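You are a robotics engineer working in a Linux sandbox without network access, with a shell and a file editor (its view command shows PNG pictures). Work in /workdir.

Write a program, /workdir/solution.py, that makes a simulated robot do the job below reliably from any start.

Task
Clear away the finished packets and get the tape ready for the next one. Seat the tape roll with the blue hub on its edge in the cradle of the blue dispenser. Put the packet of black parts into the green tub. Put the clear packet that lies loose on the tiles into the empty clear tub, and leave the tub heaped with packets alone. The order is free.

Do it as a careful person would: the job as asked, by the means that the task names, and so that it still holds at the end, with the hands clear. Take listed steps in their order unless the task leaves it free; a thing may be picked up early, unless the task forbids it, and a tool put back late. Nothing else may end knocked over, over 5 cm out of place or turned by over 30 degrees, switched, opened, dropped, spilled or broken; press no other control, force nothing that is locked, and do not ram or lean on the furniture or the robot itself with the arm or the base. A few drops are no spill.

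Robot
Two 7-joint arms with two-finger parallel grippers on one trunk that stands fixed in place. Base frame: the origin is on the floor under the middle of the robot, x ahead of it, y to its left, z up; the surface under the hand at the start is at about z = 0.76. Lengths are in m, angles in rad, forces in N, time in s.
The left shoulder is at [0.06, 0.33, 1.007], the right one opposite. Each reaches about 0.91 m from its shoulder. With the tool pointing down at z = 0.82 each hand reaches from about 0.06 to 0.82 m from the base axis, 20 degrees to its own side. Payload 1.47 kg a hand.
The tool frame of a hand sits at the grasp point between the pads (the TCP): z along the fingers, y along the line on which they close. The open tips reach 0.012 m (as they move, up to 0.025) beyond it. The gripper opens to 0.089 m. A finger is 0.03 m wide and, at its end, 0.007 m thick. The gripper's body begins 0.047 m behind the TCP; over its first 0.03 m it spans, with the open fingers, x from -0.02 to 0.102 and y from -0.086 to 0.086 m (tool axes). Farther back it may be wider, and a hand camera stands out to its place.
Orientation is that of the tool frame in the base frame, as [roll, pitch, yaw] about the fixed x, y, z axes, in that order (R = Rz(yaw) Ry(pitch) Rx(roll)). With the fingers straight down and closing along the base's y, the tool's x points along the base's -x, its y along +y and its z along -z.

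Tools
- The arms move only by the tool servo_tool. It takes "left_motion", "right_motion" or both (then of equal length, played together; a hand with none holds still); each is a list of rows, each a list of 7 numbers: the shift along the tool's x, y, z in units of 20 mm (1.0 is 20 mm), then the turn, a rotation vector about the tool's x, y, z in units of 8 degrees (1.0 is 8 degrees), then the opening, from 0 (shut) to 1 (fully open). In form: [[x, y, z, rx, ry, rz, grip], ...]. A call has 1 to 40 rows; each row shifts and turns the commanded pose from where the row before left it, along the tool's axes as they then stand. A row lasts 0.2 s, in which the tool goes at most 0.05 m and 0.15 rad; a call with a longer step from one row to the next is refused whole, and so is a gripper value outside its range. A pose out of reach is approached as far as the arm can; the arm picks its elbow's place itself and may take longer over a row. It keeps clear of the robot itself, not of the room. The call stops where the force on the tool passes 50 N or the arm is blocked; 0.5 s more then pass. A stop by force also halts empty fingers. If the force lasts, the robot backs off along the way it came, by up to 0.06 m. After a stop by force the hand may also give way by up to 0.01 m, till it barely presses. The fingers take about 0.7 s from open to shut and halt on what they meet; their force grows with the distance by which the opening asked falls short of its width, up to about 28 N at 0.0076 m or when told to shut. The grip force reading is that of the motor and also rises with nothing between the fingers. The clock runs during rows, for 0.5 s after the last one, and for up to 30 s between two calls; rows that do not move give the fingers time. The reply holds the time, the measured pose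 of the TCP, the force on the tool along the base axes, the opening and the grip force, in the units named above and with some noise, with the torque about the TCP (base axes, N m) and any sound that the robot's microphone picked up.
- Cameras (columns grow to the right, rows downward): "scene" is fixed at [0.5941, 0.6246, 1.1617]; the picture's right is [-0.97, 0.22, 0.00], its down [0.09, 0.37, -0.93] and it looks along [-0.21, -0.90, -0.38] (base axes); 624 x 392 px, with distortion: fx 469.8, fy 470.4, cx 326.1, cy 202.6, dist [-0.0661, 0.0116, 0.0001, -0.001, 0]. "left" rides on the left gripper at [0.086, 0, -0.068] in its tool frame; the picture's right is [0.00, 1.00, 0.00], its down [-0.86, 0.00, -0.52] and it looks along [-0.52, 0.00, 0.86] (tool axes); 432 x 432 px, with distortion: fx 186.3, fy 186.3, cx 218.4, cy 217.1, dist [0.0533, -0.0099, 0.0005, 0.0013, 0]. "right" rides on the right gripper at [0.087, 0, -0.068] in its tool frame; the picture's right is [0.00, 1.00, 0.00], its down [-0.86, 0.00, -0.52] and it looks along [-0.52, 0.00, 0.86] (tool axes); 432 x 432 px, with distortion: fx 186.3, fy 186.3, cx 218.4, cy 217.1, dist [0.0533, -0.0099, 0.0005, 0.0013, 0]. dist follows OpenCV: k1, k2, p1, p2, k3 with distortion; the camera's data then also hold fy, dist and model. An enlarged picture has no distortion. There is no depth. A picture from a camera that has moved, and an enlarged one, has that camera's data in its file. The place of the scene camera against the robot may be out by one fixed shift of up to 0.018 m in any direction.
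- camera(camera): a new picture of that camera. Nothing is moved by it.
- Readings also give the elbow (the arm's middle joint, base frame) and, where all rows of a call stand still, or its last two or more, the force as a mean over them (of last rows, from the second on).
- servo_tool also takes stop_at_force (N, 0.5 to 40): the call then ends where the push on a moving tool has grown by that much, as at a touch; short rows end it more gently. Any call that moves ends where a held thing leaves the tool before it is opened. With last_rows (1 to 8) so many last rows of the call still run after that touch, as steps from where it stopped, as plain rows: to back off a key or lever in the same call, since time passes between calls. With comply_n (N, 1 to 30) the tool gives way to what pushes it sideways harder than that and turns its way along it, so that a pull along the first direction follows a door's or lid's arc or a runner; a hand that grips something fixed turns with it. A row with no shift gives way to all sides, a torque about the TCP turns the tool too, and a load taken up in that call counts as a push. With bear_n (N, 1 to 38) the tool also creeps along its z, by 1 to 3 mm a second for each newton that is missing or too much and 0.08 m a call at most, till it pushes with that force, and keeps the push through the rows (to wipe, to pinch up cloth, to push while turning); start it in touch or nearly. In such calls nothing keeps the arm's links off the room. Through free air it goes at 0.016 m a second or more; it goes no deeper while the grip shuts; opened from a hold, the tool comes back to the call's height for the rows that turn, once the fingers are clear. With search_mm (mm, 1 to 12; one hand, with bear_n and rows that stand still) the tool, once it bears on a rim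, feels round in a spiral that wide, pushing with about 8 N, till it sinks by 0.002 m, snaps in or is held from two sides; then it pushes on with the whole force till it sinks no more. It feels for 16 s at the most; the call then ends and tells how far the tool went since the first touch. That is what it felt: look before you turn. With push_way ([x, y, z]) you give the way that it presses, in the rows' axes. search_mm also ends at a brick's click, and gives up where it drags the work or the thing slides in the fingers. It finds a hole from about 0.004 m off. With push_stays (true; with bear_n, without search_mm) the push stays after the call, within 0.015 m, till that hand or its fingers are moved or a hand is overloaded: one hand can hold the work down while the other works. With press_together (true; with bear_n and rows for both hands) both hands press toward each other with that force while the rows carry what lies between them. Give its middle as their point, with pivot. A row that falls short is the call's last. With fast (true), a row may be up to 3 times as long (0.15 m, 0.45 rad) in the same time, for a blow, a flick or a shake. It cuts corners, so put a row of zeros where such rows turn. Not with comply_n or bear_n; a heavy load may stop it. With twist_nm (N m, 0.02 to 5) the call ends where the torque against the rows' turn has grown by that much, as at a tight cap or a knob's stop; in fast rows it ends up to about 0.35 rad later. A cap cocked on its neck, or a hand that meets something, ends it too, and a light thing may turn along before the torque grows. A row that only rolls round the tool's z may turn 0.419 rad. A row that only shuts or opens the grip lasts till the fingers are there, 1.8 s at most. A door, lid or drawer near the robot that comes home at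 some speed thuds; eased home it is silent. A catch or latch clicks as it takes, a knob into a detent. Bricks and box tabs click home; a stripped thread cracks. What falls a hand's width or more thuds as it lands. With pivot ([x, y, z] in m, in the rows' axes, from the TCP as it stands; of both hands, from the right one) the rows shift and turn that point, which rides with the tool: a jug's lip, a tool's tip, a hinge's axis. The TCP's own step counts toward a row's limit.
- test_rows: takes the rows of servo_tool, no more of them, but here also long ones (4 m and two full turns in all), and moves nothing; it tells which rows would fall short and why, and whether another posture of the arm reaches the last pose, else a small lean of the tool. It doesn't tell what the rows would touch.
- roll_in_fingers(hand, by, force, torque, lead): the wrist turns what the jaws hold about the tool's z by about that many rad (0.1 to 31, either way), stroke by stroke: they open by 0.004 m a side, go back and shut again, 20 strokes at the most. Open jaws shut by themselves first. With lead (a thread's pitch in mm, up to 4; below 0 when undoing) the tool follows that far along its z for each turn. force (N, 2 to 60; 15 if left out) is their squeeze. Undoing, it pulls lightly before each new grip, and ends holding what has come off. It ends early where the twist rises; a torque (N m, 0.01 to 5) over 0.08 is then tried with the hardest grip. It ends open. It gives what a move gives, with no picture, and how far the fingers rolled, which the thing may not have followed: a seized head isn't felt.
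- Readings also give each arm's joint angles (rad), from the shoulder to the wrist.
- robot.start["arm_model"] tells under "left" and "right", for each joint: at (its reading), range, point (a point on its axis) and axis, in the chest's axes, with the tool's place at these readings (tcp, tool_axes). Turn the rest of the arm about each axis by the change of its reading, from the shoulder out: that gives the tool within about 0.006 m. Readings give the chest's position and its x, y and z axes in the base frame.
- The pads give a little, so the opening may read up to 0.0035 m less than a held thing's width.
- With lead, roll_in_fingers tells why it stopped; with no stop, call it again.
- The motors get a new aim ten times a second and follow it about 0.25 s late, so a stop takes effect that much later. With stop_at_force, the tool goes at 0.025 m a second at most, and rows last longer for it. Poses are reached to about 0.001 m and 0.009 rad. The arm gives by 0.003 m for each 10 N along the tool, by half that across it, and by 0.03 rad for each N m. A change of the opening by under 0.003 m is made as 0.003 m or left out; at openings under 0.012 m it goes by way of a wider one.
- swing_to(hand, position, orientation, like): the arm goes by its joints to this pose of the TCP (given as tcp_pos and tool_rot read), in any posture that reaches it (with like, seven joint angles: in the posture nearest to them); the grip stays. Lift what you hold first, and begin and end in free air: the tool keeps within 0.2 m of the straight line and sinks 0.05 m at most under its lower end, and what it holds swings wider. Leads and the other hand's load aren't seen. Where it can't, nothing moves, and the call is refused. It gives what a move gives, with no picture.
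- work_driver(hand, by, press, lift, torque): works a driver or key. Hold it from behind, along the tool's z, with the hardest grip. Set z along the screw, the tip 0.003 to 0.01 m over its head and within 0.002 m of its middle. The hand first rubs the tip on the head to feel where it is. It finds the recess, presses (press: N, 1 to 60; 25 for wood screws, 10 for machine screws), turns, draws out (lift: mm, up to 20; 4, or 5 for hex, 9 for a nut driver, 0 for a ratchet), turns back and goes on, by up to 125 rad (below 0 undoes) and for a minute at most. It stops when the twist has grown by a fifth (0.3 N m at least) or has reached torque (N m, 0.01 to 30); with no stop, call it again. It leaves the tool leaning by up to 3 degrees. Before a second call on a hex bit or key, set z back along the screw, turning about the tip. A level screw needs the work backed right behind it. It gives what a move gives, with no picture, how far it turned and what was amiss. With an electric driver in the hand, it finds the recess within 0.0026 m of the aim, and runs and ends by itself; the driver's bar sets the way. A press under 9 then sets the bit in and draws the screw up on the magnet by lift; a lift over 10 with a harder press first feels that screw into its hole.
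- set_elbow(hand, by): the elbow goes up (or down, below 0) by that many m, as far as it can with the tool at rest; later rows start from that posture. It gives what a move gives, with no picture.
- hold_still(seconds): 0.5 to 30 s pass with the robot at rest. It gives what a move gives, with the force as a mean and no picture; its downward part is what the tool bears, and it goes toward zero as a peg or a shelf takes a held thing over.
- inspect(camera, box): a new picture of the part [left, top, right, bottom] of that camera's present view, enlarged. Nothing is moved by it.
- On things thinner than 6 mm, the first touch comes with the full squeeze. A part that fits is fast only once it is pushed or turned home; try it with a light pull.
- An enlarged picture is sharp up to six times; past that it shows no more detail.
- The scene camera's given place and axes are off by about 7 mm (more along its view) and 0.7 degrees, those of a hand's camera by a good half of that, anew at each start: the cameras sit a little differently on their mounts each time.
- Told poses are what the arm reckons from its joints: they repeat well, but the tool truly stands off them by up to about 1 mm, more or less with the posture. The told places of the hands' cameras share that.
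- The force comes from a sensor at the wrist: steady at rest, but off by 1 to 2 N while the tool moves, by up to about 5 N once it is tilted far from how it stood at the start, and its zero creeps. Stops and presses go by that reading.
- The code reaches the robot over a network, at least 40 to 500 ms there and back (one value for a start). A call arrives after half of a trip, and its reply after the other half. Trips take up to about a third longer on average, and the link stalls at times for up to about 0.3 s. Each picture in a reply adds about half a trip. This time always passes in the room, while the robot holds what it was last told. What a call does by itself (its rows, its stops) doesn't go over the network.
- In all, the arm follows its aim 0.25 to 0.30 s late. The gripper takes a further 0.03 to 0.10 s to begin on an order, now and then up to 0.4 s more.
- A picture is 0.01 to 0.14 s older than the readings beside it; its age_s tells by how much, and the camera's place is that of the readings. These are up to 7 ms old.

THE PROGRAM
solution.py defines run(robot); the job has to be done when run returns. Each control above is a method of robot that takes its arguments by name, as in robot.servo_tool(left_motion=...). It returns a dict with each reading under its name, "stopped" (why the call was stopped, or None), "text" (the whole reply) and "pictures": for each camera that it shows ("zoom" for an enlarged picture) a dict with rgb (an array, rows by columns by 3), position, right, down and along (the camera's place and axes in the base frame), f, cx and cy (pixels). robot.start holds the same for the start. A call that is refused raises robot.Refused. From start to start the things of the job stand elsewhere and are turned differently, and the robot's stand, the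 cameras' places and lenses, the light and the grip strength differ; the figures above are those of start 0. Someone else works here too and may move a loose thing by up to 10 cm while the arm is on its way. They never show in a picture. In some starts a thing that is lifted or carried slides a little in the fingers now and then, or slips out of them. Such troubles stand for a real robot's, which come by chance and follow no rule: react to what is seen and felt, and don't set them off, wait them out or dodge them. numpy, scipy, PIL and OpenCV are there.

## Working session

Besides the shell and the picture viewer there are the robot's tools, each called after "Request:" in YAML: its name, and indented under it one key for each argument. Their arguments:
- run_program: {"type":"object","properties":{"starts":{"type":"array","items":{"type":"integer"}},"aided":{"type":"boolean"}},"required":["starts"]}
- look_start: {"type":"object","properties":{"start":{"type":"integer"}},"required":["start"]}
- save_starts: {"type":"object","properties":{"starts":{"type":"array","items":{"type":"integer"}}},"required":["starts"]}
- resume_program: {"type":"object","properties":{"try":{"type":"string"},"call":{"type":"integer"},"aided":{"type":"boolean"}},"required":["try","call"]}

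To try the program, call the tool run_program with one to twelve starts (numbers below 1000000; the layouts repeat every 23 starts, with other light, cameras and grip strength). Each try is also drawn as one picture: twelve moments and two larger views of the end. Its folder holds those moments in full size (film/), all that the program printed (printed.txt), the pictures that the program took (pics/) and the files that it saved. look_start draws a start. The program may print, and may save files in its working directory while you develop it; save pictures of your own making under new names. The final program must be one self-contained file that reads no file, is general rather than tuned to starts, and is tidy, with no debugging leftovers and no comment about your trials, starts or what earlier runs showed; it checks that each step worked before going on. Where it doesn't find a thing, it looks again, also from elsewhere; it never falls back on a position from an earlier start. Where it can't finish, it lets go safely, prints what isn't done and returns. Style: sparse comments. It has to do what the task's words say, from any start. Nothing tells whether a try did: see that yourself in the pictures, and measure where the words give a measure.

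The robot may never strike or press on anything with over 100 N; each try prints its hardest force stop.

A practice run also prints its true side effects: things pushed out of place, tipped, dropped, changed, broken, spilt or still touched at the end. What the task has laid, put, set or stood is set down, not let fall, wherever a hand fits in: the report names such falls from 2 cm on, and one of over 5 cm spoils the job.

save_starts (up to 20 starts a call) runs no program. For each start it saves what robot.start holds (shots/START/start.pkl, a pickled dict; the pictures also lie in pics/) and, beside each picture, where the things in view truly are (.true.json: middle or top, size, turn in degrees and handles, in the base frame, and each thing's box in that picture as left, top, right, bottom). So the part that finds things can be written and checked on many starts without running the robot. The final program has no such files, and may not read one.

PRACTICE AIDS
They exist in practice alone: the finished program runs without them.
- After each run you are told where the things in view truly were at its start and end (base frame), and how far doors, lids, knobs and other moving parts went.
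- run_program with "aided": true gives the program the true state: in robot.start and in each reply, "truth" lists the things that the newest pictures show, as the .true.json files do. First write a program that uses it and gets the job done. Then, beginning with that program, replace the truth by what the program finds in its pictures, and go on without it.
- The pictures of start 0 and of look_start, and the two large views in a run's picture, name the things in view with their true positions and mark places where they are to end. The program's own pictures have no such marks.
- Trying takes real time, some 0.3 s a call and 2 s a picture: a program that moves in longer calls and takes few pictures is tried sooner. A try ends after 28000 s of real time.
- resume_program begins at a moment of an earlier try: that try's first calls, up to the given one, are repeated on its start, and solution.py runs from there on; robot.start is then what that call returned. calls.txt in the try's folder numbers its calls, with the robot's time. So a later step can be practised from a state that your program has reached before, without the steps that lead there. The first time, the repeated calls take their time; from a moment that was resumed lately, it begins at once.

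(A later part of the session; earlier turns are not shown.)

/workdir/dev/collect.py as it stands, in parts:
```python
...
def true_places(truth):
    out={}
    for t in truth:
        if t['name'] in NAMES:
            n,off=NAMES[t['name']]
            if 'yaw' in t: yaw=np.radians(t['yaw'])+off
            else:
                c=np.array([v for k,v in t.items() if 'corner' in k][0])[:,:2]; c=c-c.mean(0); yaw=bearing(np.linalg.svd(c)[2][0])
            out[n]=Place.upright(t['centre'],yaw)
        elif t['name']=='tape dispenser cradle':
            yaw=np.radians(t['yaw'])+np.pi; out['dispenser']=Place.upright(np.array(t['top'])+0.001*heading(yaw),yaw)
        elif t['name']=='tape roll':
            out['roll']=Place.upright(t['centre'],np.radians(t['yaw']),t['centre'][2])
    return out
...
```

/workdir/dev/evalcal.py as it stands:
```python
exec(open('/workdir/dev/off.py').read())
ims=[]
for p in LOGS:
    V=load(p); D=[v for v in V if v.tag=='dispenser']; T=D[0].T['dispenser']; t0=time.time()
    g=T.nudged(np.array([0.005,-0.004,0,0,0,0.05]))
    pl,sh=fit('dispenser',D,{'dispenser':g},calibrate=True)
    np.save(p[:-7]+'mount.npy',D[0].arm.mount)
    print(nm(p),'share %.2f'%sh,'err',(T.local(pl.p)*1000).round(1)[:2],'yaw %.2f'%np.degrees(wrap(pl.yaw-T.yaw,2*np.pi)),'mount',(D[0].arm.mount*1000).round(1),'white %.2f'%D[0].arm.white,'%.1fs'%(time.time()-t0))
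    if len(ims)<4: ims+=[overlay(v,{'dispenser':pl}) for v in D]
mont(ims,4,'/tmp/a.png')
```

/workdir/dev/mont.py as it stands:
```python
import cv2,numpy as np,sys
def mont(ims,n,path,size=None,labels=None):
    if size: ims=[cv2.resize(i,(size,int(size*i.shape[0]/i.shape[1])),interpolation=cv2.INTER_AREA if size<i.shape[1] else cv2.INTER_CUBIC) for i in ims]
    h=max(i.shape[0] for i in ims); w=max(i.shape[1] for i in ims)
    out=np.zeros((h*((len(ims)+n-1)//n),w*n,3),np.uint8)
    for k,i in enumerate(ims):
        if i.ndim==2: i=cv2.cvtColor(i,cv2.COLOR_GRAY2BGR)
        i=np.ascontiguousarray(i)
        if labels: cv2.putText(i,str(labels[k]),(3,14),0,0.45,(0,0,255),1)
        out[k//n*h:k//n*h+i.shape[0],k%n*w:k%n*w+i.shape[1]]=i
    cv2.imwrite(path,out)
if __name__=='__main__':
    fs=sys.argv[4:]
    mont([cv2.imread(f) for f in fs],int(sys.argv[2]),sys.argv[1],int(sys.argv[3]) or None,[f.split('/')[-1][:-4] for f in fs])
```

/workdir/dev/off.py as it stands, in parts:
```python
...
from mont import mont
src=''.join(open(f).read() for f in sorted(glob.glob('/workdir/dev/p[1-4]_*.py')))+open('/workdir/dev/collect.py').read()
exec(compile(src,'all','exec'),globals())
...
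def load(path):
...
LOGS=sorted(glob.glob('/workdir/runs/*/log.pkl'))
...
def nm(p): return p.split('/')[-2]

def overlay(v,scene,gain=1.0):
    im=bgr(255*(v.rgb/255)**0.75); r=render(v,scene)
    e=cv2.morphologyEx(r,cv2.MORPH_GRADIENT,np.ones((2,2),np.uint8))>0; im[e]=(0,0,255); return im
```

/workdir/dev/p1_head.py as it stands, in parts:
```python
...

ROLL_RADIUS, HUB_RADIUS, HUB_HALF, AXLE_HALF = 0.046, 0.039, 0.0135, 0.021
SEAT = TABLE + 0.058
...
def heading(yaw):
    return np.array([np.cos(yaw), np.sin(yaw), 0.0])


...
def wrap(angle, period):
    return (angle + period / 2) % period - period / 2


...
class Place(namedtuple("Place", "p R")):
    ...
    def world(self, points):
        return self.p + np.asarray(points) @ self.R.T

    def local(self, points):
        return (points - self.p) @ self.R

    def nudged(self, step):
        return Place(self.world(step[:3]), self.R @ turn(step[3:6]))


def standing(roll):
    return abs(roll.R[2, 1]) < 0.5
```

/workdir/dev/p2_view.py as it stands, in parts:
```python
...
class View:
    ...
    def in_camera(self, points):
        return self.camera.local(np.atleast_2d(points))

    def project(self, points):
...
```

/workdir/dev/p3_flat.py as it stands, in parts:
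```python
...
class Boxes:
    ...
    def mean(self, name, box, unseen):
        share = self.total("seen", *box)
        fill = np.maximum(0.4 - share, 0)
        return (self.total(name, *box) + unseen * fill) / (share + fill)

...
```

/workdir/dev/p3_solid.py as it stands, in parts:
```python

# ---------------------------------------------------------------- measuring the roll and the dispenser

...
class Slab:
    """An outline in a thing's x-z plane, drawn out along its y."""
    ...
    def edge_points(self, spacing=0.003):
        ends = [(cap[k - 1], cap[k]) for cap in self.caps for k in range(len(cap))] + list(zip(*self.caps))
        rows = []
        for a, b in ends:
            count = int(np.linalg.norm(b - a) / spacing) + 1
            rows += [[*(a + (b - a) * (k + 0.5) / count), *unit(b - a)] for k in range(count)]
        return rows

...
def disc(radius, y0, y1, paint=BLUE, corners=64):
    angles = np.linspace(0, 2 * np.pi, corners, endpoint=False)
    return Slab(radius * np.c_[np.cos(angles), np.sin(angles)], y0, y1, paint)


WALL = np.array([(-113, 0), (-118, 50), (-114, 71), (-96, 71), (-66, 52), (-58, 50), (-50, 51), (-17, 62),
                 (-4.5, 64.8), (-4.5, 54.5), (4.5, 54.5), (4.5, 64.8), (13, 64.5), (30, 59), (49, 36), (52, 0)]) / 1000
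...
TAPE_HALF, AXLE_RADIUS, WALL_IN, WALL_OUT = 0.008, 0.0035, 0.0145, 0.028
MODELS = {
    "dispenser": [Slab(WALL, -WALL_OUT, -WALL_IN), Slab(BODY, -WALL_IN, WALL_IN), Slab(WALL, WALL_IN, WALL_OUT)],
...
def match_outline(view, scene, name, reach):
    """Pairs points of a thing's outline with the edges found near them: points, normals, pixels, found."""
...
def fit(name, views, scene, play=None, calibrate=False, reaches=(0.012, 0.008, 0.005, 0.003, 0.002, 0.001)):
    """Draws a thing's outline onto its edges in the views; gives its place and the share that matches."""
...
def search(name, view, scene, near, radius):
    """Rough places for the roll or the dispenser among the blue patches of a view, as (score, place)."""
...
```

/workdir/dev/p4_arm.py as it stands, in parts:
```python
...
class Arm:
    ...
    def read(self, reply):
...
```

View /tmp/a.png

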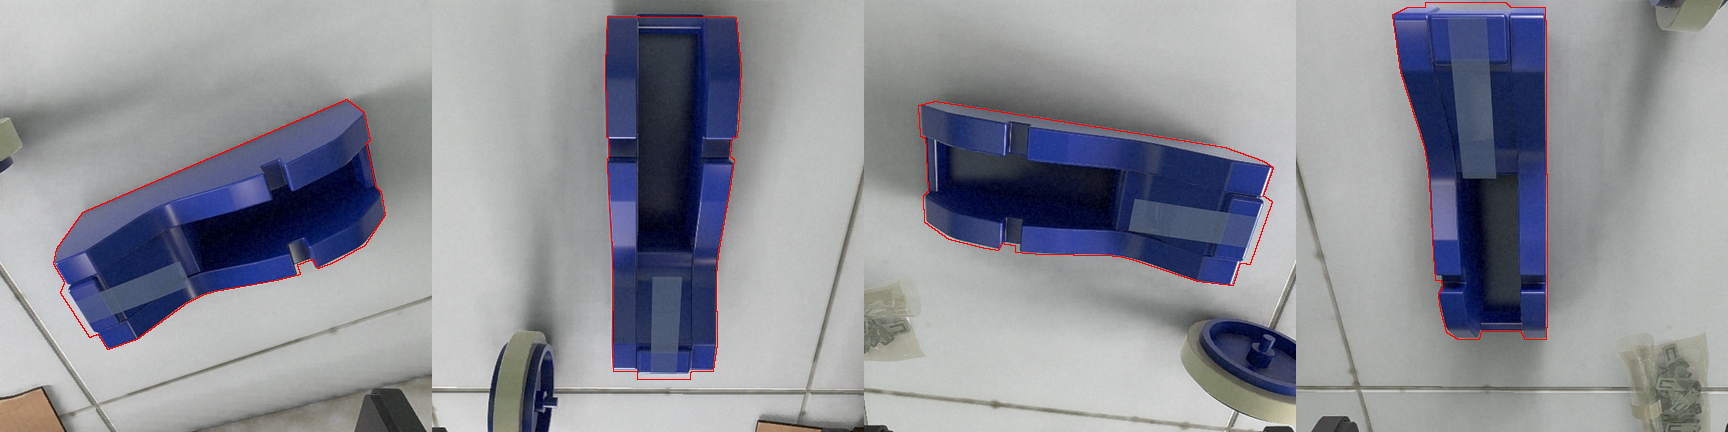

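```bash
cd /workdir/dev && cat > shape.py <<'EOF'
exec(open('/workdir/dev/off.py').read())
from scipy.optimize import least_squares
data=[]
for p in LOGS:
    V=load(p); D=[v for v in V if v.tag=='dispenser']; data.append([p,D,D[0].T['dispenser'],D[0].T['dispenser']])
W=WALL.copy(); B=np.array([(-113, 0), (-117, 50), (-113, 73), (-100, 73), (-96, 69), (-66, 50), (-46, 48), (-44, 10),(46, 10), (47, 25), (50, 25), (51, 0)])/1000
th=np.r_[W.ravel(),B.ravel(),WALL_IN,WALL_OUT]; th0=th.copy()
def slabs(th):
    W=th[:WALL.size].reshape(-1,2); B=th[WALL.size:-2].reshape(-1,2); i,o=th[-2:]
    return [Slab(W,-o,-i),Slab(B,-i,i),Slab(W,i,o)]
def basis(th):
    S=slabs(th); rows=[]; 
    idx=[]
    for si,s in enumerate(S):
        n=s.caps.shape[1]
        ends=[((c,k-1),(c,k)) for c in (0,1) for k in range(n)]+[((0,k),(1,k)) for k in range(n)]
        for a,b in ends:
            cnt=int(np.linalg.norm(s.caps[b]-s.caps[a])/0.003)+1
            idx+=[(si,a,b,(k+.5)/cnt) for k in range(cnt)]
    def pts(th):
        S=slabs(th); return np.array([S[si].caps[a]*(1-t)+S[si].caps[b]*t for si,a,b,t in idx])
    P=pts(th); J=np.array([(pts(th+1e-3*e)-P)/1e-3 for e in np.eye(len(th))])
    return P,J
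for it in range(5):
    MODELS['dispenser']=slabs(th); EDGES['dispenser']=np.array([r for s in MODELS['dispenser'] for r in s.edge_points()])
    P,JP=basis(th); H=np.zeros((len(th),)*2); g=np.zeros(len(th)); out=[]
    for d in data:
        p,D,pl,T=d; pl,sh=fit('dispenser',D,{'dispenser':pl},calibrate=True); d[2]=pl
        out.append([sh,*(T.local(pl.p)*1000)[:2],np.degrees(wrap(pl.yaw-T.yaw,2*np.pi)),D[0].arm.mount[2]*1000])
        ms=[(v,match_outline(v,{'dispenser':pl},'dispenser',0.003)) for v in D]; m0=D[0].arm.mount.copy()
        ids=[np.array([np.argmin(np.linalg.norm(P-q,axis=1)) for q in m[0]]) for v,m in ms]
        def miss(x):
            D[0].arm.mount=m0+x[3:9]; q=pl.nudged(np.array([x[0],x[1],0,0,0,x[2]])); PP=P+np.tensordot(x[9:],JP,1)
            return np.concatenate([((v.project(q.world(PP[i]))-m[2])*m[1]).sum(1)*v.in_camera(pl.p)[0,2]/v.f for (v,m),i in zip(ms,ids)])
        n=9+len(th); r=miss(np.zeros(n)); J=np.array([(miss(1e-5*e)-r)/1e-5 for e in np.eye(n)]).T; D[0].arm.mount=m0
        w=np.concatenate([m[3] for v,m in ms])/(1+(r/0.001)**2)**2/0.001**2
        A=(J.T*w)@J; b=(J.T*w)@r
        A[:9,:9]+=np.diag(1/np.array([.0007,.0007,.2,*MOUNT_PLAY])**2); b[3:9]+=m0/np.array(MOUNT_PLAY)**2; b[:2]+=T.local(pl.p)[:2]/.0007**2
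        K=A[9:,:9]@np.linalg.inv(A[:9,:9]); H+=A[9:,9:]-K@A[:9,9:]; g+=b[9:]-K@b[:9]
    sig=np.full(len(th),0.0005); z=np.abs(th0)<1e-9; sig[z]=1e-6
    th=th-np.linalg.solve(H+np.diag(1/sig**2),g+(th-th0)/sig**2)
    out=np.array(out); print(it,out.mean(0),out.std(0))
print((th[:WALL.size].reshape(-1,2)*1000).round(1).tolist()); print((th[WALL.size:-2].reshape(-1,2)*1000).round(1).tolist()); print(th[-2:]); print(out)
ims=[]
for p,D,pl,T in data[4:9:4]: ims+=[overlay(v,{'dispenser':pl}) for v in D]
mont(ims,4,'/tmp/a.png')
EOF
python3 shape.py
```

```text
0 [ 0.6737  0.0167 -0.2077 -0.0841  0.0003] [0.0302 0.6473 0.7048 0.2512 4.6652]
1 [ 0.77    0.0666 -0.1346 -0.0613  0.9135] [0.0289 0.5053 0.6796 0.2394 4.3334]
2 [ 0.7786  0.0379 -0.1165 -0.0526  1.0559] [0.0256 0.4806 0.663  0.2487 4.3632]
3 [ 0.7815  0.0358 -0.1183 -0.0529  1.006 ] [0.0274 0.4802 0.6602 0.2525 4.3806]
4 [ 0.7805  0.0362 -0.1196 -0.0528  0.9805] [0.0276 0.4821 0.6586 0.2518 4.3806]
[[-112.3, 0.0], [-116.8, 50.0], [-112.3, 71.2], [-95.8, 71.9], [-66.1, 52.1], [-57.9, 50.3], [-50.1, 51.3], [-17.2, 62.5], [-5.9, 64.7], [-5.6, 53.8], [4.0, 53.8], [3.9, 64.7], [12.7, 63.2], [29.4, 58.1], [48.5, 36.4], [52.3, 0.0]]
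[[-113.0, 0.0], [-116.0, 49.9], [-112.9, 73.7], [-100.0, 73.0], [-96.0, 69.0], [-66.0, 50.0], [-46.0, 48.0], [-44.0, 10.0], [46.0, 10.0], [47.0, 25.0], [50.9, 24.2], [51.0, -0.0]]
[0.0148 0.028 ]
[[ 0.8319  0.4206 -0.3069 -0.0515  0.5457]
 [ 0.7762  0.3072 -0.204  -0.5366 -1.1717]
 [ 0.7852  0.2552 -0.0925  0.2185 -0.8937]
 [ 0.7921 -0.2267 -0.4895  0.2834 -5.2003]
 [ 0.7724  0.483  -1.057  -0.1834  8.8082]
 [ 0.742   0.2764 -0.2202 -0.2505 -2.2312]
 [ 0.7553  0.3713 -0.5515 -0.3554 -1.2165]
 [ 0.7468 -0.465  -0.0791 -0.1457  1.6349]
 [ 0.7707 -1.2233  1.3894  0.1603 -0.3754]
 [ 0.826   0.0644 -0.592   0.1214 10.2411]
 [ 0.7871  0.1356  0.8875  0.1585  0.6448]]
```

View /tmp/a.png

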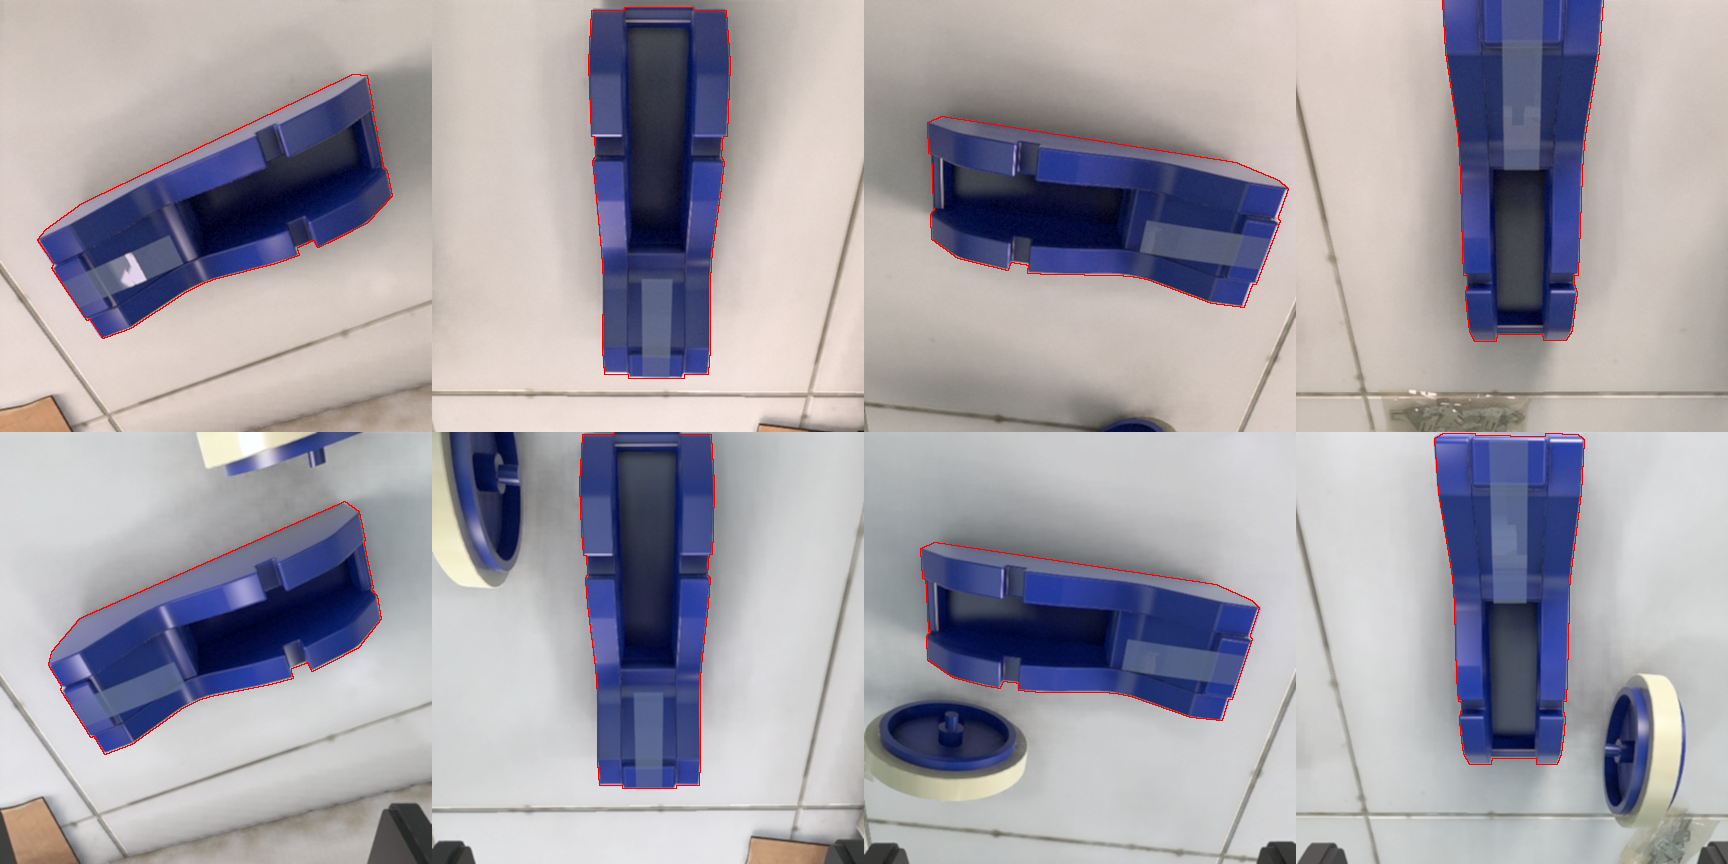

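```bash
cd /workdir/dev && python3 - <<'EOF'
import re
s=open('p3_solid.py').read()
a=s.index('WALL = np.array'); b=s.index('MODELS = {')
s=s[:a]+'''WALL = np.array([(-111.4, 0), (-115.9, 50), (-111.4, 71.2), (-95, 71.9), (-65, 52), (-57, 50.3), (-49, 51.3),
                 (-16.3, 62.5), (-4.8, 64.7), (-4.8, 54), (4.8, 54), (4.8, 64.7), (13.6, 63.2), (30.3, 58.1),
                 (49.4, 36.4), (53.2, 0)]) / 1000
BODY = np.array([(-111.4, 0), (-115.1, 50), (-112, 73.7), (-99, 73), (-95, 69), (-65, 50), (-45, 48), (-43, 10),
                 (47, 10), (48, 25), (51.8, 24.2), (52, 0)]) / 1000
TAPE_HALF, AXLE_RADIUS, WALL_IN, WALL_OUT = 0.008, 0.0035, 0.0148, 0.028
'''+s[b:]
open('p3_solid.py','w').write(s)
s=open('collect.py').read()
s=s.replace("np.array(t['top'])+0.001*heading(yaw)","np.array(t['top'])")
open('collect.py','w').write(s)
EOF
python3 evalcal.py
cat > evalroll.py <<'EOF'
exec(open('/workdir/dev/off.py').read())
ims=[]
for p in LOGS:
    V=load(p); [v for v in V if v.side=='right'][0].arm.mount=np.load(p[:-7]+'mount.npy')
    for v in V:
        if v.tag in('over roll','low roll','at roll','held roll') and v.zoom:
            T=v.T['roll']; g=T.nudged(np.array([0.002,-0.002,0,0,0,0.04])); 
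            play=[0.02,0.02,1e-6,1e-6,1e-6,0.3] if v.tag!='held roll' else [0.02,0.02,0.02,0.05,1e-6,0.1]
            pl,sh=fit('roll',[v],{'roll':g},play)
            print(nm(p),v.tag,'share %.2f'%sh,(T.local(pl.p)*1000).round(1),'yaw %.1f'%np.degrees(wrap(pl.yaw-T.yaw,np.pi)))
            if nm(p) in('010_start0','010_start8'): ims.append(overlay(v,{'roll':pl}))
mont(ims,3,'/tmp/a.png')
EOF
python3 evalroll.py
```

```text
009_start3 share 0.83 err [ 0.5 -0.3] yaw -0.05 mount [ 2.4  1.7  0.5  2.2 -2.7 -2.2] white 0.00 0.2s
010_start0 share 0.77 err [ 0.4 -0.2] yaw -0.54 mount [-2.8 -1.7 -1.4  0.7 -4.2 -0.3] white -0.00 0.1s
010_start1 share 0.78 err [ 0.3 -0.1] yaw 0.26 mount [ 0.8 -0.  -1.   1.1 -4.1 -7.8] white 0.15 0.1s
010_start10 share 0.80 err [-0.2 -0.5] yaw 0.24 mount [ 0.1 -1.2 -5.4  0.2  4.9 -0.3] white 0.03 0.1s
010_start12 share 0.78 err [ 0.6 -1. ] yaw -0.17 mount [-3.3 -0.3  8.5  2.2 -2.4 -0.2] white 0.08 0.1s
010_start13 share 0.76 err [ 0.3 -0.2] yaw -0.24 mount [ 0.9  0.8 -2.3  0.4 -0.9 -0.8] white 0.05 0.1s
010_start14 share 0.75 err [ 0.5 -0.5] yaw -0.34 mount [ 1.8  3.3 -1.4 -3.7  0.7 -1.8] white 0.04 0.1s
010_start5 share 0.75 err [-0.4 -0.1] yaw -0.16 mount [-0.9  3.   1.4 -2.9 -0.2 -1.8] white 0.04 0.1s
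010_start6 share 0.77 err [-1.2  1.4] yaw 0.18 mount [-0.6  4.  -0.5 -8.2  4.9  2.3] white -0.01 0.1s
010_start7 share 0.82 err [ 0.2 -0.6] yaw 0.13 mount [-0.8  2.5 10.1 -2.2  1.   2.2] white 0.11 0.1s
010_start8 share 0.79 err [0.2 0.9] yaw 0.13 mount [-0.3 -1.1  0.5  3.3  1.5  3. ] white -0.02 0.1s
009_start3 over roll share 0.40 [-0.5 -0.5 -0. ] yaw -0.4
009_start3 low roll share 0.36 [-0.1  0.6 -0. ] yaw 1.4
009_start3 at roll share 0.38 [ 6.1  1.7 -0. ] yaw 0.6
009_start3 held roll share 0.08 [-2.4 -0.9 -6.1] yaw 3.5
010_start0 over roll share 0.45 [-0.5 -0.2 -0. ] yaw -2.1
010_start0 low roll share 0.45 [ 0.2  0.4 -0. ] yaw -0.2
010_start0 at roll share 0.47 [-1.7 -0.1  0. ] yaw -0.7
010_start0 held roll share 0.82 [-4.  -0.1 -5.5] yaw -0.6
010_start0 held roll share 0.82 [-5.   0.5 -3.4] yaw -2.2
010_start0 held roll share 0.52 [-5.  -0.5 -3. ] yaw -0.1
010_start1 over roll share 0.40 [ 1.1  0.3 -0. ] yaw -1.9
010_start1 low roll share 0.37 [ 2.2 -0.3 -0. ] yaw -2.1
010_start1 at roll share 0.37 [ 0.7  0.1 -0. ] yaw -2.4
010_start10 over roll share 0.43 [ 1.8 -0.7 -0. ] yaw 2.2
010_start10 low roll share 0.39 [ 0.2 -1.1 -0. ] yaw 2.5
010_start10 at roll share 0.41 [-2.5 -1.8 -0. ] yaw 2.3
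010_start10 held roll share 0.84 [-4.  -1.  -7.3] yaw 1.2
010_start10 held roll share 0.70 [-6.  -2.7 -4.4] yaw 1.7
010_start10 held roll share 0.51 [-4.5 -1.8 -3.3] yaw 0.8
010_start12 over roll share 0.40 [-1.7 -1.  -0. ] yaw 2.3
010_start12 low roll share 0.47 [-0.9 -2.3 -0. ] yaw 0.1
010_start12 at roll share 0.39 [ 1.9 -2.4 -0. ] yaw -2.4
010_start12 held roll share 0.71 [ 3.1 -0.3 -5.4] yaw 0.8
010_start12 held roll share 0.71 [ 3.3 -0.9 -6.6] yaw 0.7
010_start12 held roll share 0.47 [-0.2 -1.6  1.8] yaw 0.7
010_start13 over roll share 0.47 [-0.2  0.5 -0. ] yaw -0.2
010_start13 low roll share 0.39 [ 0.1 -0.4  0. ] yaw 1.8
010_start13 at roll share 0.40 [-3.1  0.6 -0. ] yaw -0.7
010_start13 held roll share 0.79 [-4.3 -0.  -5.9] yaw -1.1
010_start13 held roll share 0.74 [-5.9  1.1 -3.9] yaw -1.3
010_start13 held roll share 0.46 [-1.1  0.1 -0.7] yaw -1.1
010_start14 over roll share 0.43 [ 0.2 -0.  -0. ] yaw -2.3
010_start14 low roll share 0.44 [-0.6 -0.   0. ] yaw -2.4
010_start14 at roll share 0.46 [-0.1  0.8 -0. ] yaw -0.5
010_start14 held roll share 0.80 [ 4.4 -0.7 -5.7] yaw -0.5
010_start14 held roll share 0.73 [ 2.3  0.3 -6.9] yaw -0.1
010_start14 held roll share 0.43 [ 0.4  0.1 -1.5] yaw -0.3
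010_start5 over roll share 0.44 [ 0.6 -0.1 -0. ] yaw 2.1
010_start5 low roll share 0.47 [0.4 0.5 0. ] yaw 0.1
010_start5 at roll share 0.47 [-1.   0.4 -0. ] yaw -0.2
010_start5 held roll share 0.70 [-4.  -0.3 -5.5] yaw -0.2
010_start5 held roll share 0.65 [-5.1  0.2 -6.1] yaw 0.2
010_start5 held roll share 0.37 [-0.7 -0.3 -2.1] yaw -0.9
010_start6 over roll share 0.40 [-1.5  0.1 -0. ] yaw 1.7
010_start6 low roll share 0.36 [-3.5 -0.8 -0. ] yaw 0.2
010_start6 at roll share 0.42 [-5.1 -0.2 -0. ] yaw 0.6
010_start6 held roll share 0.79 [-6.8 -0.1 -2.3] yaw 1.1
010_start6 held roll share 0.79 [-6.4 -0.  -2.6] yaw 0.3
010_start6 held roll share 0.47 [-0.5 -1.   3.2] yaw 0.7
010_start7 over roll share 0.42 [-1.  0. -0.] yaw 1.4
010_start7 low roll share 0.43 [-1.6  0.9 -0. ] yaw -0.6
010_start7 at roll share 0.42 [-2.1  0.7  0. ] yaw -0.6
010_start7 held roll share 0.78 [-4.9 -1.8 -4.8] yaw 1.0
010_start7 held roll share 0.80 [-2.8 -1.  -5.4] yaw 0.5
010_start7 held roll share 0.49 [ 0.1 -1.2  1. ] yaw 2.0
010_start8 over roll share 0.39 [-0.8 -0.  -0. ] yaw -1.8
010_start8 low roll share 0.39 [-1.5  0.5 -0. ] yaw -2.1
010_start8 at roll share 0.44 [-5.9  0.9 -0. ] yaw -0.9
010_start8 held roll share 0.76 [-5.7 -0.2 -6.5] yaw -0.1
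010_start8 held roll share 0.66 [-4.3  0.4 -5.3] yaw 0.5
010_start8 held roll share 0.44 [-4.4  0.2 -6.8] yaw 0.3
```

View /tmp/a.png

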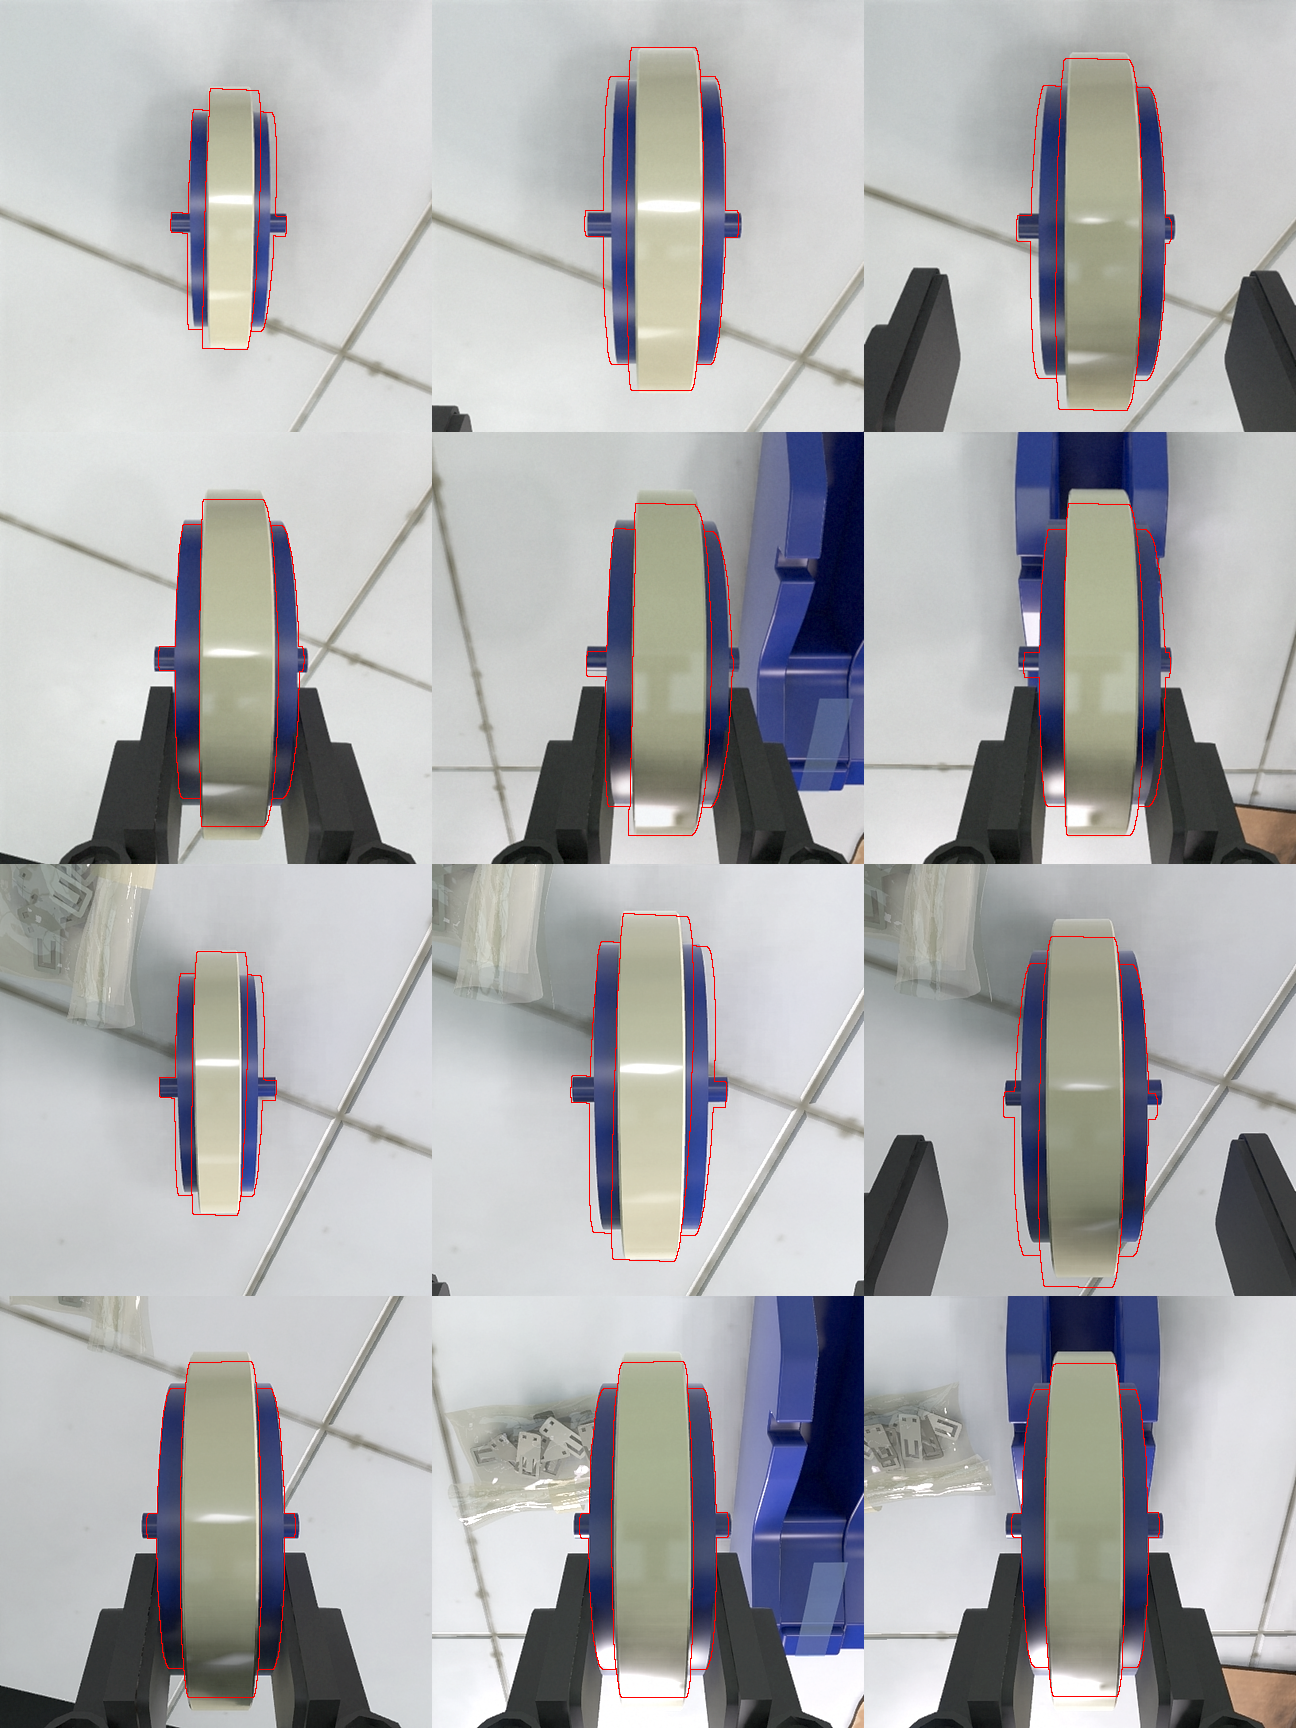

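```bash
cd /workdir/dev && cat > shape2.py <<'EOF'
exec(open('/workdir/dev/off.py').read())
data=[]
for p in LOGS:
    V=load(p); [v for v in V if v.side=='right'][0].arm.mount=np.load(p[:-7]+'mount.npy')
    data+=[[v,v.T['roll'],v.T['roll']] for v in V if v.tag in('over roll','low roll','at roll') and v.zoom]
    data+=[[v,v.T['roll'],v.T['roll']] for v in V if v.tag=='held roll' and v.zoom and v.width>0.02 and np.linalg.norm(v.T['roll'].p-v.tool.p)<0.06][:1]
th=np.array([.046,.039,.0035,.0072,.0125,.021])
def slabs(th):
    R,H,A,t,h,a=th
    return [disc(A,-a,-h,corners=16),disc(H,-h,-t),disc(R,-t,t,TAPE),disc(H,t,h),disc(A,h,a,corners=16)]
def edges(th): return np.array([r for s in slabs(th) for r in s.edge_points()])
for it in range(5):
    MODELS['roll']=slabs(th); EDGES['roll']=edges(th); P=EDGES['roll'][:,:3]
    JP=np.array([(edges(th+1e-8*e)[:,:3]-P)/1e-8 for e in np.eye(6)]); H=np.zeros((6,6)); g=np.zeros(6); out=[]
    for d in data:
        v,pl,T=d; pl,sh=fit('roll',[v],{'roll':T},[.001,.001,.0007,.02,1e-6,.05]); out.append([sh,*T.local(pl.p)*1000]); d[1]=pl
        m=match_outline(v,{'roll':pl},'roll',0.002); i=np.array([np.argmin(np.linalg.norm(P-q,axis=1)) for q in m[0]])
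        def miss(x): return ((v.project(pl.nudged(x[:6]).world((P+np.tensordot(x[6:],JP,1))[i]))-m[2])*m[1]).sum(1)*v.in_camera(pl.p)[0,2]/v.f
        r=miss(np.zeros(12)); J=np.array([(miss(1e-5*e)-r)/1e-5 for e in np.eye(12)]).T
        w=m[3]/(1+(r/0.0007)**2)**2/0.001**2; A=(J.T*w)@J; b=(J.T*w)@r
        s=np.array([.001,.001,.0007,.02,1e-6,.05]); A[:6,:6]+=np.diag(1/s**2); b[:3]+=T.local(pl.p)/s[:3]**2
        K=A[6:,:6]@np.linalg.inv(A[:6,:6]); H+=A[6:,6:]-K@A[:6,6:]; g+=b[6:]-K@b[:6]
    th=th-np.linalg.solve(H,g); out=np.array(out); print(it,th*1000,out.mean(0),out.std(0))
mont([overlay(v,{'roll':pl}) for v,pl,T in data[3:7]+data[-4:]],4,'/tmp/a.png')
EOF
python3 shape2.py
```

```text
0 [46.0009 38.6201  3.4111  7.0682 12.5489 21.1055] [ 0.801  -0.3502 -0.2585  0.013 ] [0.068  0.6084 0.5423 0.2396]
1 [46.0181 38.3853  3.3939  7.0401 12.5872 21.137 ] [ 0.815  -0.3009 -0.2425  0.1241] [0.0645 0.5978 0.4995 0.3145]
2 [46.0413 38.279   3.3967  7.032  12.6025 21.1418] [ 0.8219 -0.2974 -0.2467  0.1412] [0.0653 0.5925 0.4964 0.3256]
3 [46.0665 38.2382  3.395   7.0285 12.6086 21.143 ] [ 0.826  -0.2989 -0.248   0.1612] [0.0652 0.6035 0.492  0.3255]
4 [46.0852 38.2207  3.3992  7.0264 12.6112 21.1418] [ 0.827  -0.2959 -0.2466  0.1687] [0.0651 0.6072 0.4948 0.329 ]
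```

View /tmp/a.png

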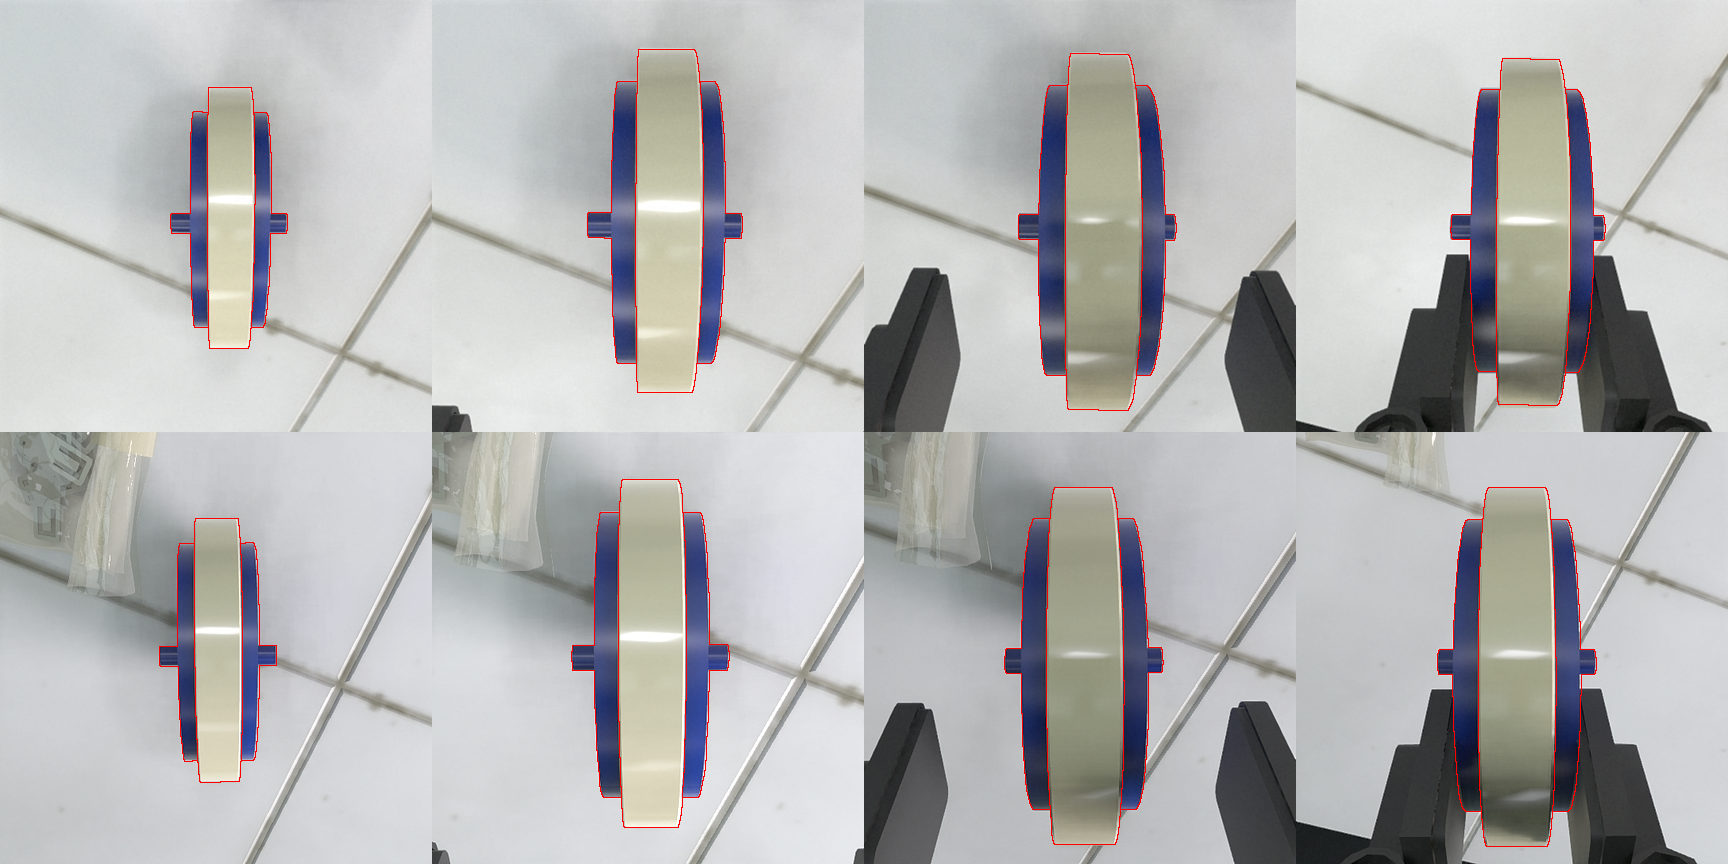

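```bash
cd /workdir/dev && sed -i 's/= 0.046, 0.039, 0.0135, 0.021/= 0.046, 0.0382, 0.0126, 0.0211/' p1_head.py && sed -i 's/WALL_OUT = 0.008, 0.0035, /WALL_OUT = 0.007, 0.0034, /' p3_solid.py && python3 evalroll.py | grep -v "at roll\|low roll" | head -60
cat > evalsearch.py <<'EOF'
exec(open('/workdir/dev/off.py').read())
ims=[]
for p in LOGS:
    V=load(p)
    for v in V:
        if v.tag=='survey':
            t0=time.time(); T=v.T
            r=search('dispenser',v,{},[0.6,-0.1],0.45); s,pl=r[0] if r else (0,None)
            line=f"{nm(p)} {v.side} disp"
            sc={}
            if pl is not None:
                line+=" %.2f %s %.0f"%(s,(T['dispenser'].local(pl.p)*1000).round()[:2],np.degrees(wrap(pl.yaw-T['dispenser'].yaw,2*np.pi)))
                line+=' alt '+str([(round(a,2),int(np.degrees(wrap(b.yaw-T['dispenser'].yaw,2*np.pi)))) for a,b in r[1:4]])
                if s>0.6: sc['dispenser']=pl
            r=search('roll',v,sc,[0.6,-0.1],0.45); s,pl=r[0] if r else (0,None)
            if pl is not None:
                line+=" roll %.2f %s %.0f up=%d"%(s,(T['roll'].local(pl.p)*1000).round(),np.degrees(wrap(pl.yaw-T['roll'].yaw,np.pi)),standing(pl)); sc['roll']=pl
            print(line,'%.1fs'%(time.time()-t0))
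            if v.side=='right': ims.append(overlay(v,sc))
mont(ims[:8],4,'/tmp/a.png')
EOF
python3 evalsearch.py
```

```text
009_start3 over roll share 0.74 [-0.1  0.4  0. ] yaw -0.4
009_start3 held roll share 0.08 [-4.6 -1.3 -0.9] yaw 2.0
010_start0 over roll share 0.84 [-0.1 -0.4 -0. ] yaw -0.2
010_start0 held roll share 0.82 [0.6 0.  1.8] yaw -0.7
010_start0 held roll share 0.73 [-0.  -0.5  0.2] yaw -0.7
010_start0 held roll share 0.65 [0.2 0.1 0.9] yaw -0.2
010_start1 over roll share 0.71 [ 0.5  0.1 -0. ] yaw 0.2
010_start10 over roll share 0.86 [ 1.3 -0.7 -0. ] yaw 0.2
010_start10 held roll share 0.92 [ 0.7 -0.8 -0.1] yaw 1.0
010_start10 held roll share 0.81 [-0.9 -1.6 -0.5] yaw 0.3
010_start10 held roll share 0.69 [-1.  -1.1 -0.4] yaw 0.4
010_start12 over roll share 0.79 [-1. -1. -0.] yaw 0.1
010_start12 held roll share 0.60 [-0.8 -1.4  0.6] yaw -0.2
010_start12 held roll share 0.76 [-0.1 -1.5  0.4] yaw 0.0
010_start12 held roll share 0.65 [-0.1 -1.6  1.7] yaw 0.0
010_start13 over roll share 0.83 [-0.1 -0.4 -0. ] yaw -0.1
010_start13 held roll share 0.81 [ 0.6 -0.6  1.1] yaw -0.6
010_start13 held roll share 0.76 [-0.7  0.1  0.1] yaw -0.3
010_start13 held roll share 0.57 [-0.   0.   0.3] yaw -0.2
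010_start14 over roll share 0.88 [-0.2  0.1 -0. ] yaw -0.5
010_start14 held roll share 0.90 [ 0.  -0.3  1.2] yaw -0.2
010_start14 held roll share 0.91 [-0.3  0.4  0.6] yaw 0.0
010_start14 held roll share 0.60 [-0.4 -0.2  1.1] yaw -0.1
010_start5 over roll share 0.84 [-0.  -0.1 -0. ] yaw -0.0
010_start5 held roll share 0.89 [ 0.2 -0.1  1. ] yaw -0.5
010_start5 held roll share 0.64 [-0.7  0.5  0.8] yaw -0.1
010_start5 held roll share 0.54 [-0. -0.  1.] yaw -0.2
010_start6 over roll share 0.78 [-2.3  0.2  0. ] yaw -0.1
010_start6 held roll share 0.72 [-1.5  0.6  1.8] yaw 0.4
010_start6 held roll share 0.77 [-1.5  0.   1.1] yaw 0.4
010_start6 held roll share 0.63 [-0.3 -0.   3.3] yaw 0.6
010_start7 over roll share 0.87 [-0.5  0.1 -0. ] yaw -0.4
010_start7 held roll share 0.84 [-0.7 -1.2  1.1] yaw 0.4
010_start7 held roll share 0.84 [-0.6 -0.4  1.4] yaw -0.0
010_start7 held roll share 0.65 [ 0.  -1.3  2.2] yaw 0.7
010_start8 over roll share 0.82 [-0.5 -0.3 -0. ] yaw 0.3
010_start8 held roll share 0.82 [-1.3 -0.2  0.2] yaw -0.1
010_start8 held roll share 0.63 [0.2 0.8 1.2] yaw 0.0
010_start8 held roll share 0.55 [1.  0.4 1. ] yaw 0.1
009_start3 left disp 0.93 [-9. -5.] 3 alt [(np.float64(0.93), 0), (np.float64(0.91), -176), (np.float64(0.91), -180)] 0.1s
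009_start3 right disp 0.86 [-2. -0.] -3 alt [(np.float64(0.8), -178), (np.float64(0.8), -177), (np.float64(0.79), 178)] roll 0.93 [ 1. -1.  0.] 4 up=1 0.2s
010_start0 left disp 0.97 [-6. -2.] 2 alt [(np.float64(0.92), -157), (np.float64(0.89), -145), (np.float64(0.8), 26)] 0.2s
010_start0 right disp 0.88 [ 2. -6.] 1 alt [(np.float64(0.86), -180), (np.float64(0.86), 178), (np.float64(0.86), -178)] roll 0.86 [ 5. -2.  0.] -4 up=1 0.2s
010_start1 left disp 0.73 [-63.  77.] 125 alt [(np.float64(0.72), 122), (np.float64(0.72), -45), (np.float64(0.72), -57)] roll 0.97 [-15.  -0.   0.] 42 up=1 0.4s
010_start1 right disp 0.92 [ 1. -5.] 0 alt [(np.float64(0.92), -1), (np.float64(0.92), -3), (np.float64(0.86), -174)] roll 0.65 [ 7. -0.  0.] -7 up=1 0.3s
010_start10 left disp 0.94 [2. 4.] 12 alt [(np.float64(0.92), -157), (np.float64(0.92), -158), (np.float64(0.91), -177)] 0.2s
010_start10 right disp 0.93 [-3.  0.] 0 alt [(np.float64(0.93), 0), (np.float64(0.93), -1), (np.float64(0.9), -180)] roll 0.56 [ 5. -1.  0.] -0 up=1 0.2s
010_start12 left disp 0.95 [-0.  9.] 5 alt [(np.float64(0.95), 1), (np.float64(0.94), -175), (np.float64(0.94), -174)] 0.1s
010_start12 right disp 0.96 [ 7. -8.] -2 alt [(np.float64(0.96), -2), (np.float64(0.96), 0), (np.float64(0.91), -177)] roll 0.74 [-2. -4.  0.] 1 up=1 0.2s
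010_start13 left disp 0.97 [-7. -5.] 0 alt [(np.float64(0.96), 0), (np.float64(0.93), -180), (np.float64(0.93), 178)] 0.1s
010_start13 right disp 0.95 [-1. -2.] -3 alt [(np.float64(0.94), 0), (np.float64(0.94), 0), (np.float64(0.88), -177)] 0.1s
010_start14 left disp 0.81 [-1.  0.] 5 alt [(np.float64(0.79), 179), (np.float64(0.77), 8), (np.float64(0.76), 9)] roll 0.95 [ -8.   5. -25.] -24 up=0 0.3s
010_start14 right disp 0.95 [-5.  1.] -3 alt [(np.float64(0.95), -1), (np.float64(0.95), 0), (np.float64(0.89), -177)] roll 0.67 [-3. -1.  0.] 2 up=1 0.2s
010_start5 left disp 0.95 [-2. -6.] 10 alt [(np.float64(0.93), -160), (np.float64(0.87), -137), (np.float64(0.72), 32)] 0.2s
010_start5 right disp 0.94 [1. 2.] -3 alt [(np.float64(0.94), -3), (np.float64(0.94), -1), (np.float64(0.92), -180)] roll 0.43 [ 2. -2.  0.] 5 up=1 0.2s
010_start6 left disp 0.80 [11. 23.] -52 alt [(np.float64(0.79), -56), (np.float64(0.75), -109), (np.float64(0.73), 62)] roll 0.96 [-5.  7.  0.] 3 up=1 0.3s
010_start6 right disp 0.79 [ 1. 20.] 7 alt [(np.float64(0.79), 5), (np.float64(0.78), 11), (np.float64(0.77), -172)] roll 0.93 [ -1.   2. -25.] 0 up=0 0.3s
010_start7 left disp 0.95 [-8. -3.] 0 alt [(np.float64(0.95), 0), (np.float64(0.92), -176), (np.float64(0.92), -177)] roll 0.63 [-7.  1.  0.] 2 up=1 0.3s
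010_start7 right disp 0.97 [ 4. -1.] -2 alt [(np.float64(0.97), 0), (np.float64(0.96), 1), (np.float64(0.9), -174)] roll 0.95 [5. 3. 0.] -2 up=1 0.2s
010_start8 left disp 0.92 [-64. -29.] -157 alt [(np.float64(0.87), -135), (np.float64(0.85), 27), (np.float64(0.78), 29)] 0.2s
010_start8 right disp 0.95 [-3.  0.] 2 alt [(np.float64(0.95), -2), (np.float64(0.95), 3), (np.float64(0.92), -180)] roll 0.86 [ 2. -2.  0.] 0 up=1 0.2s
```

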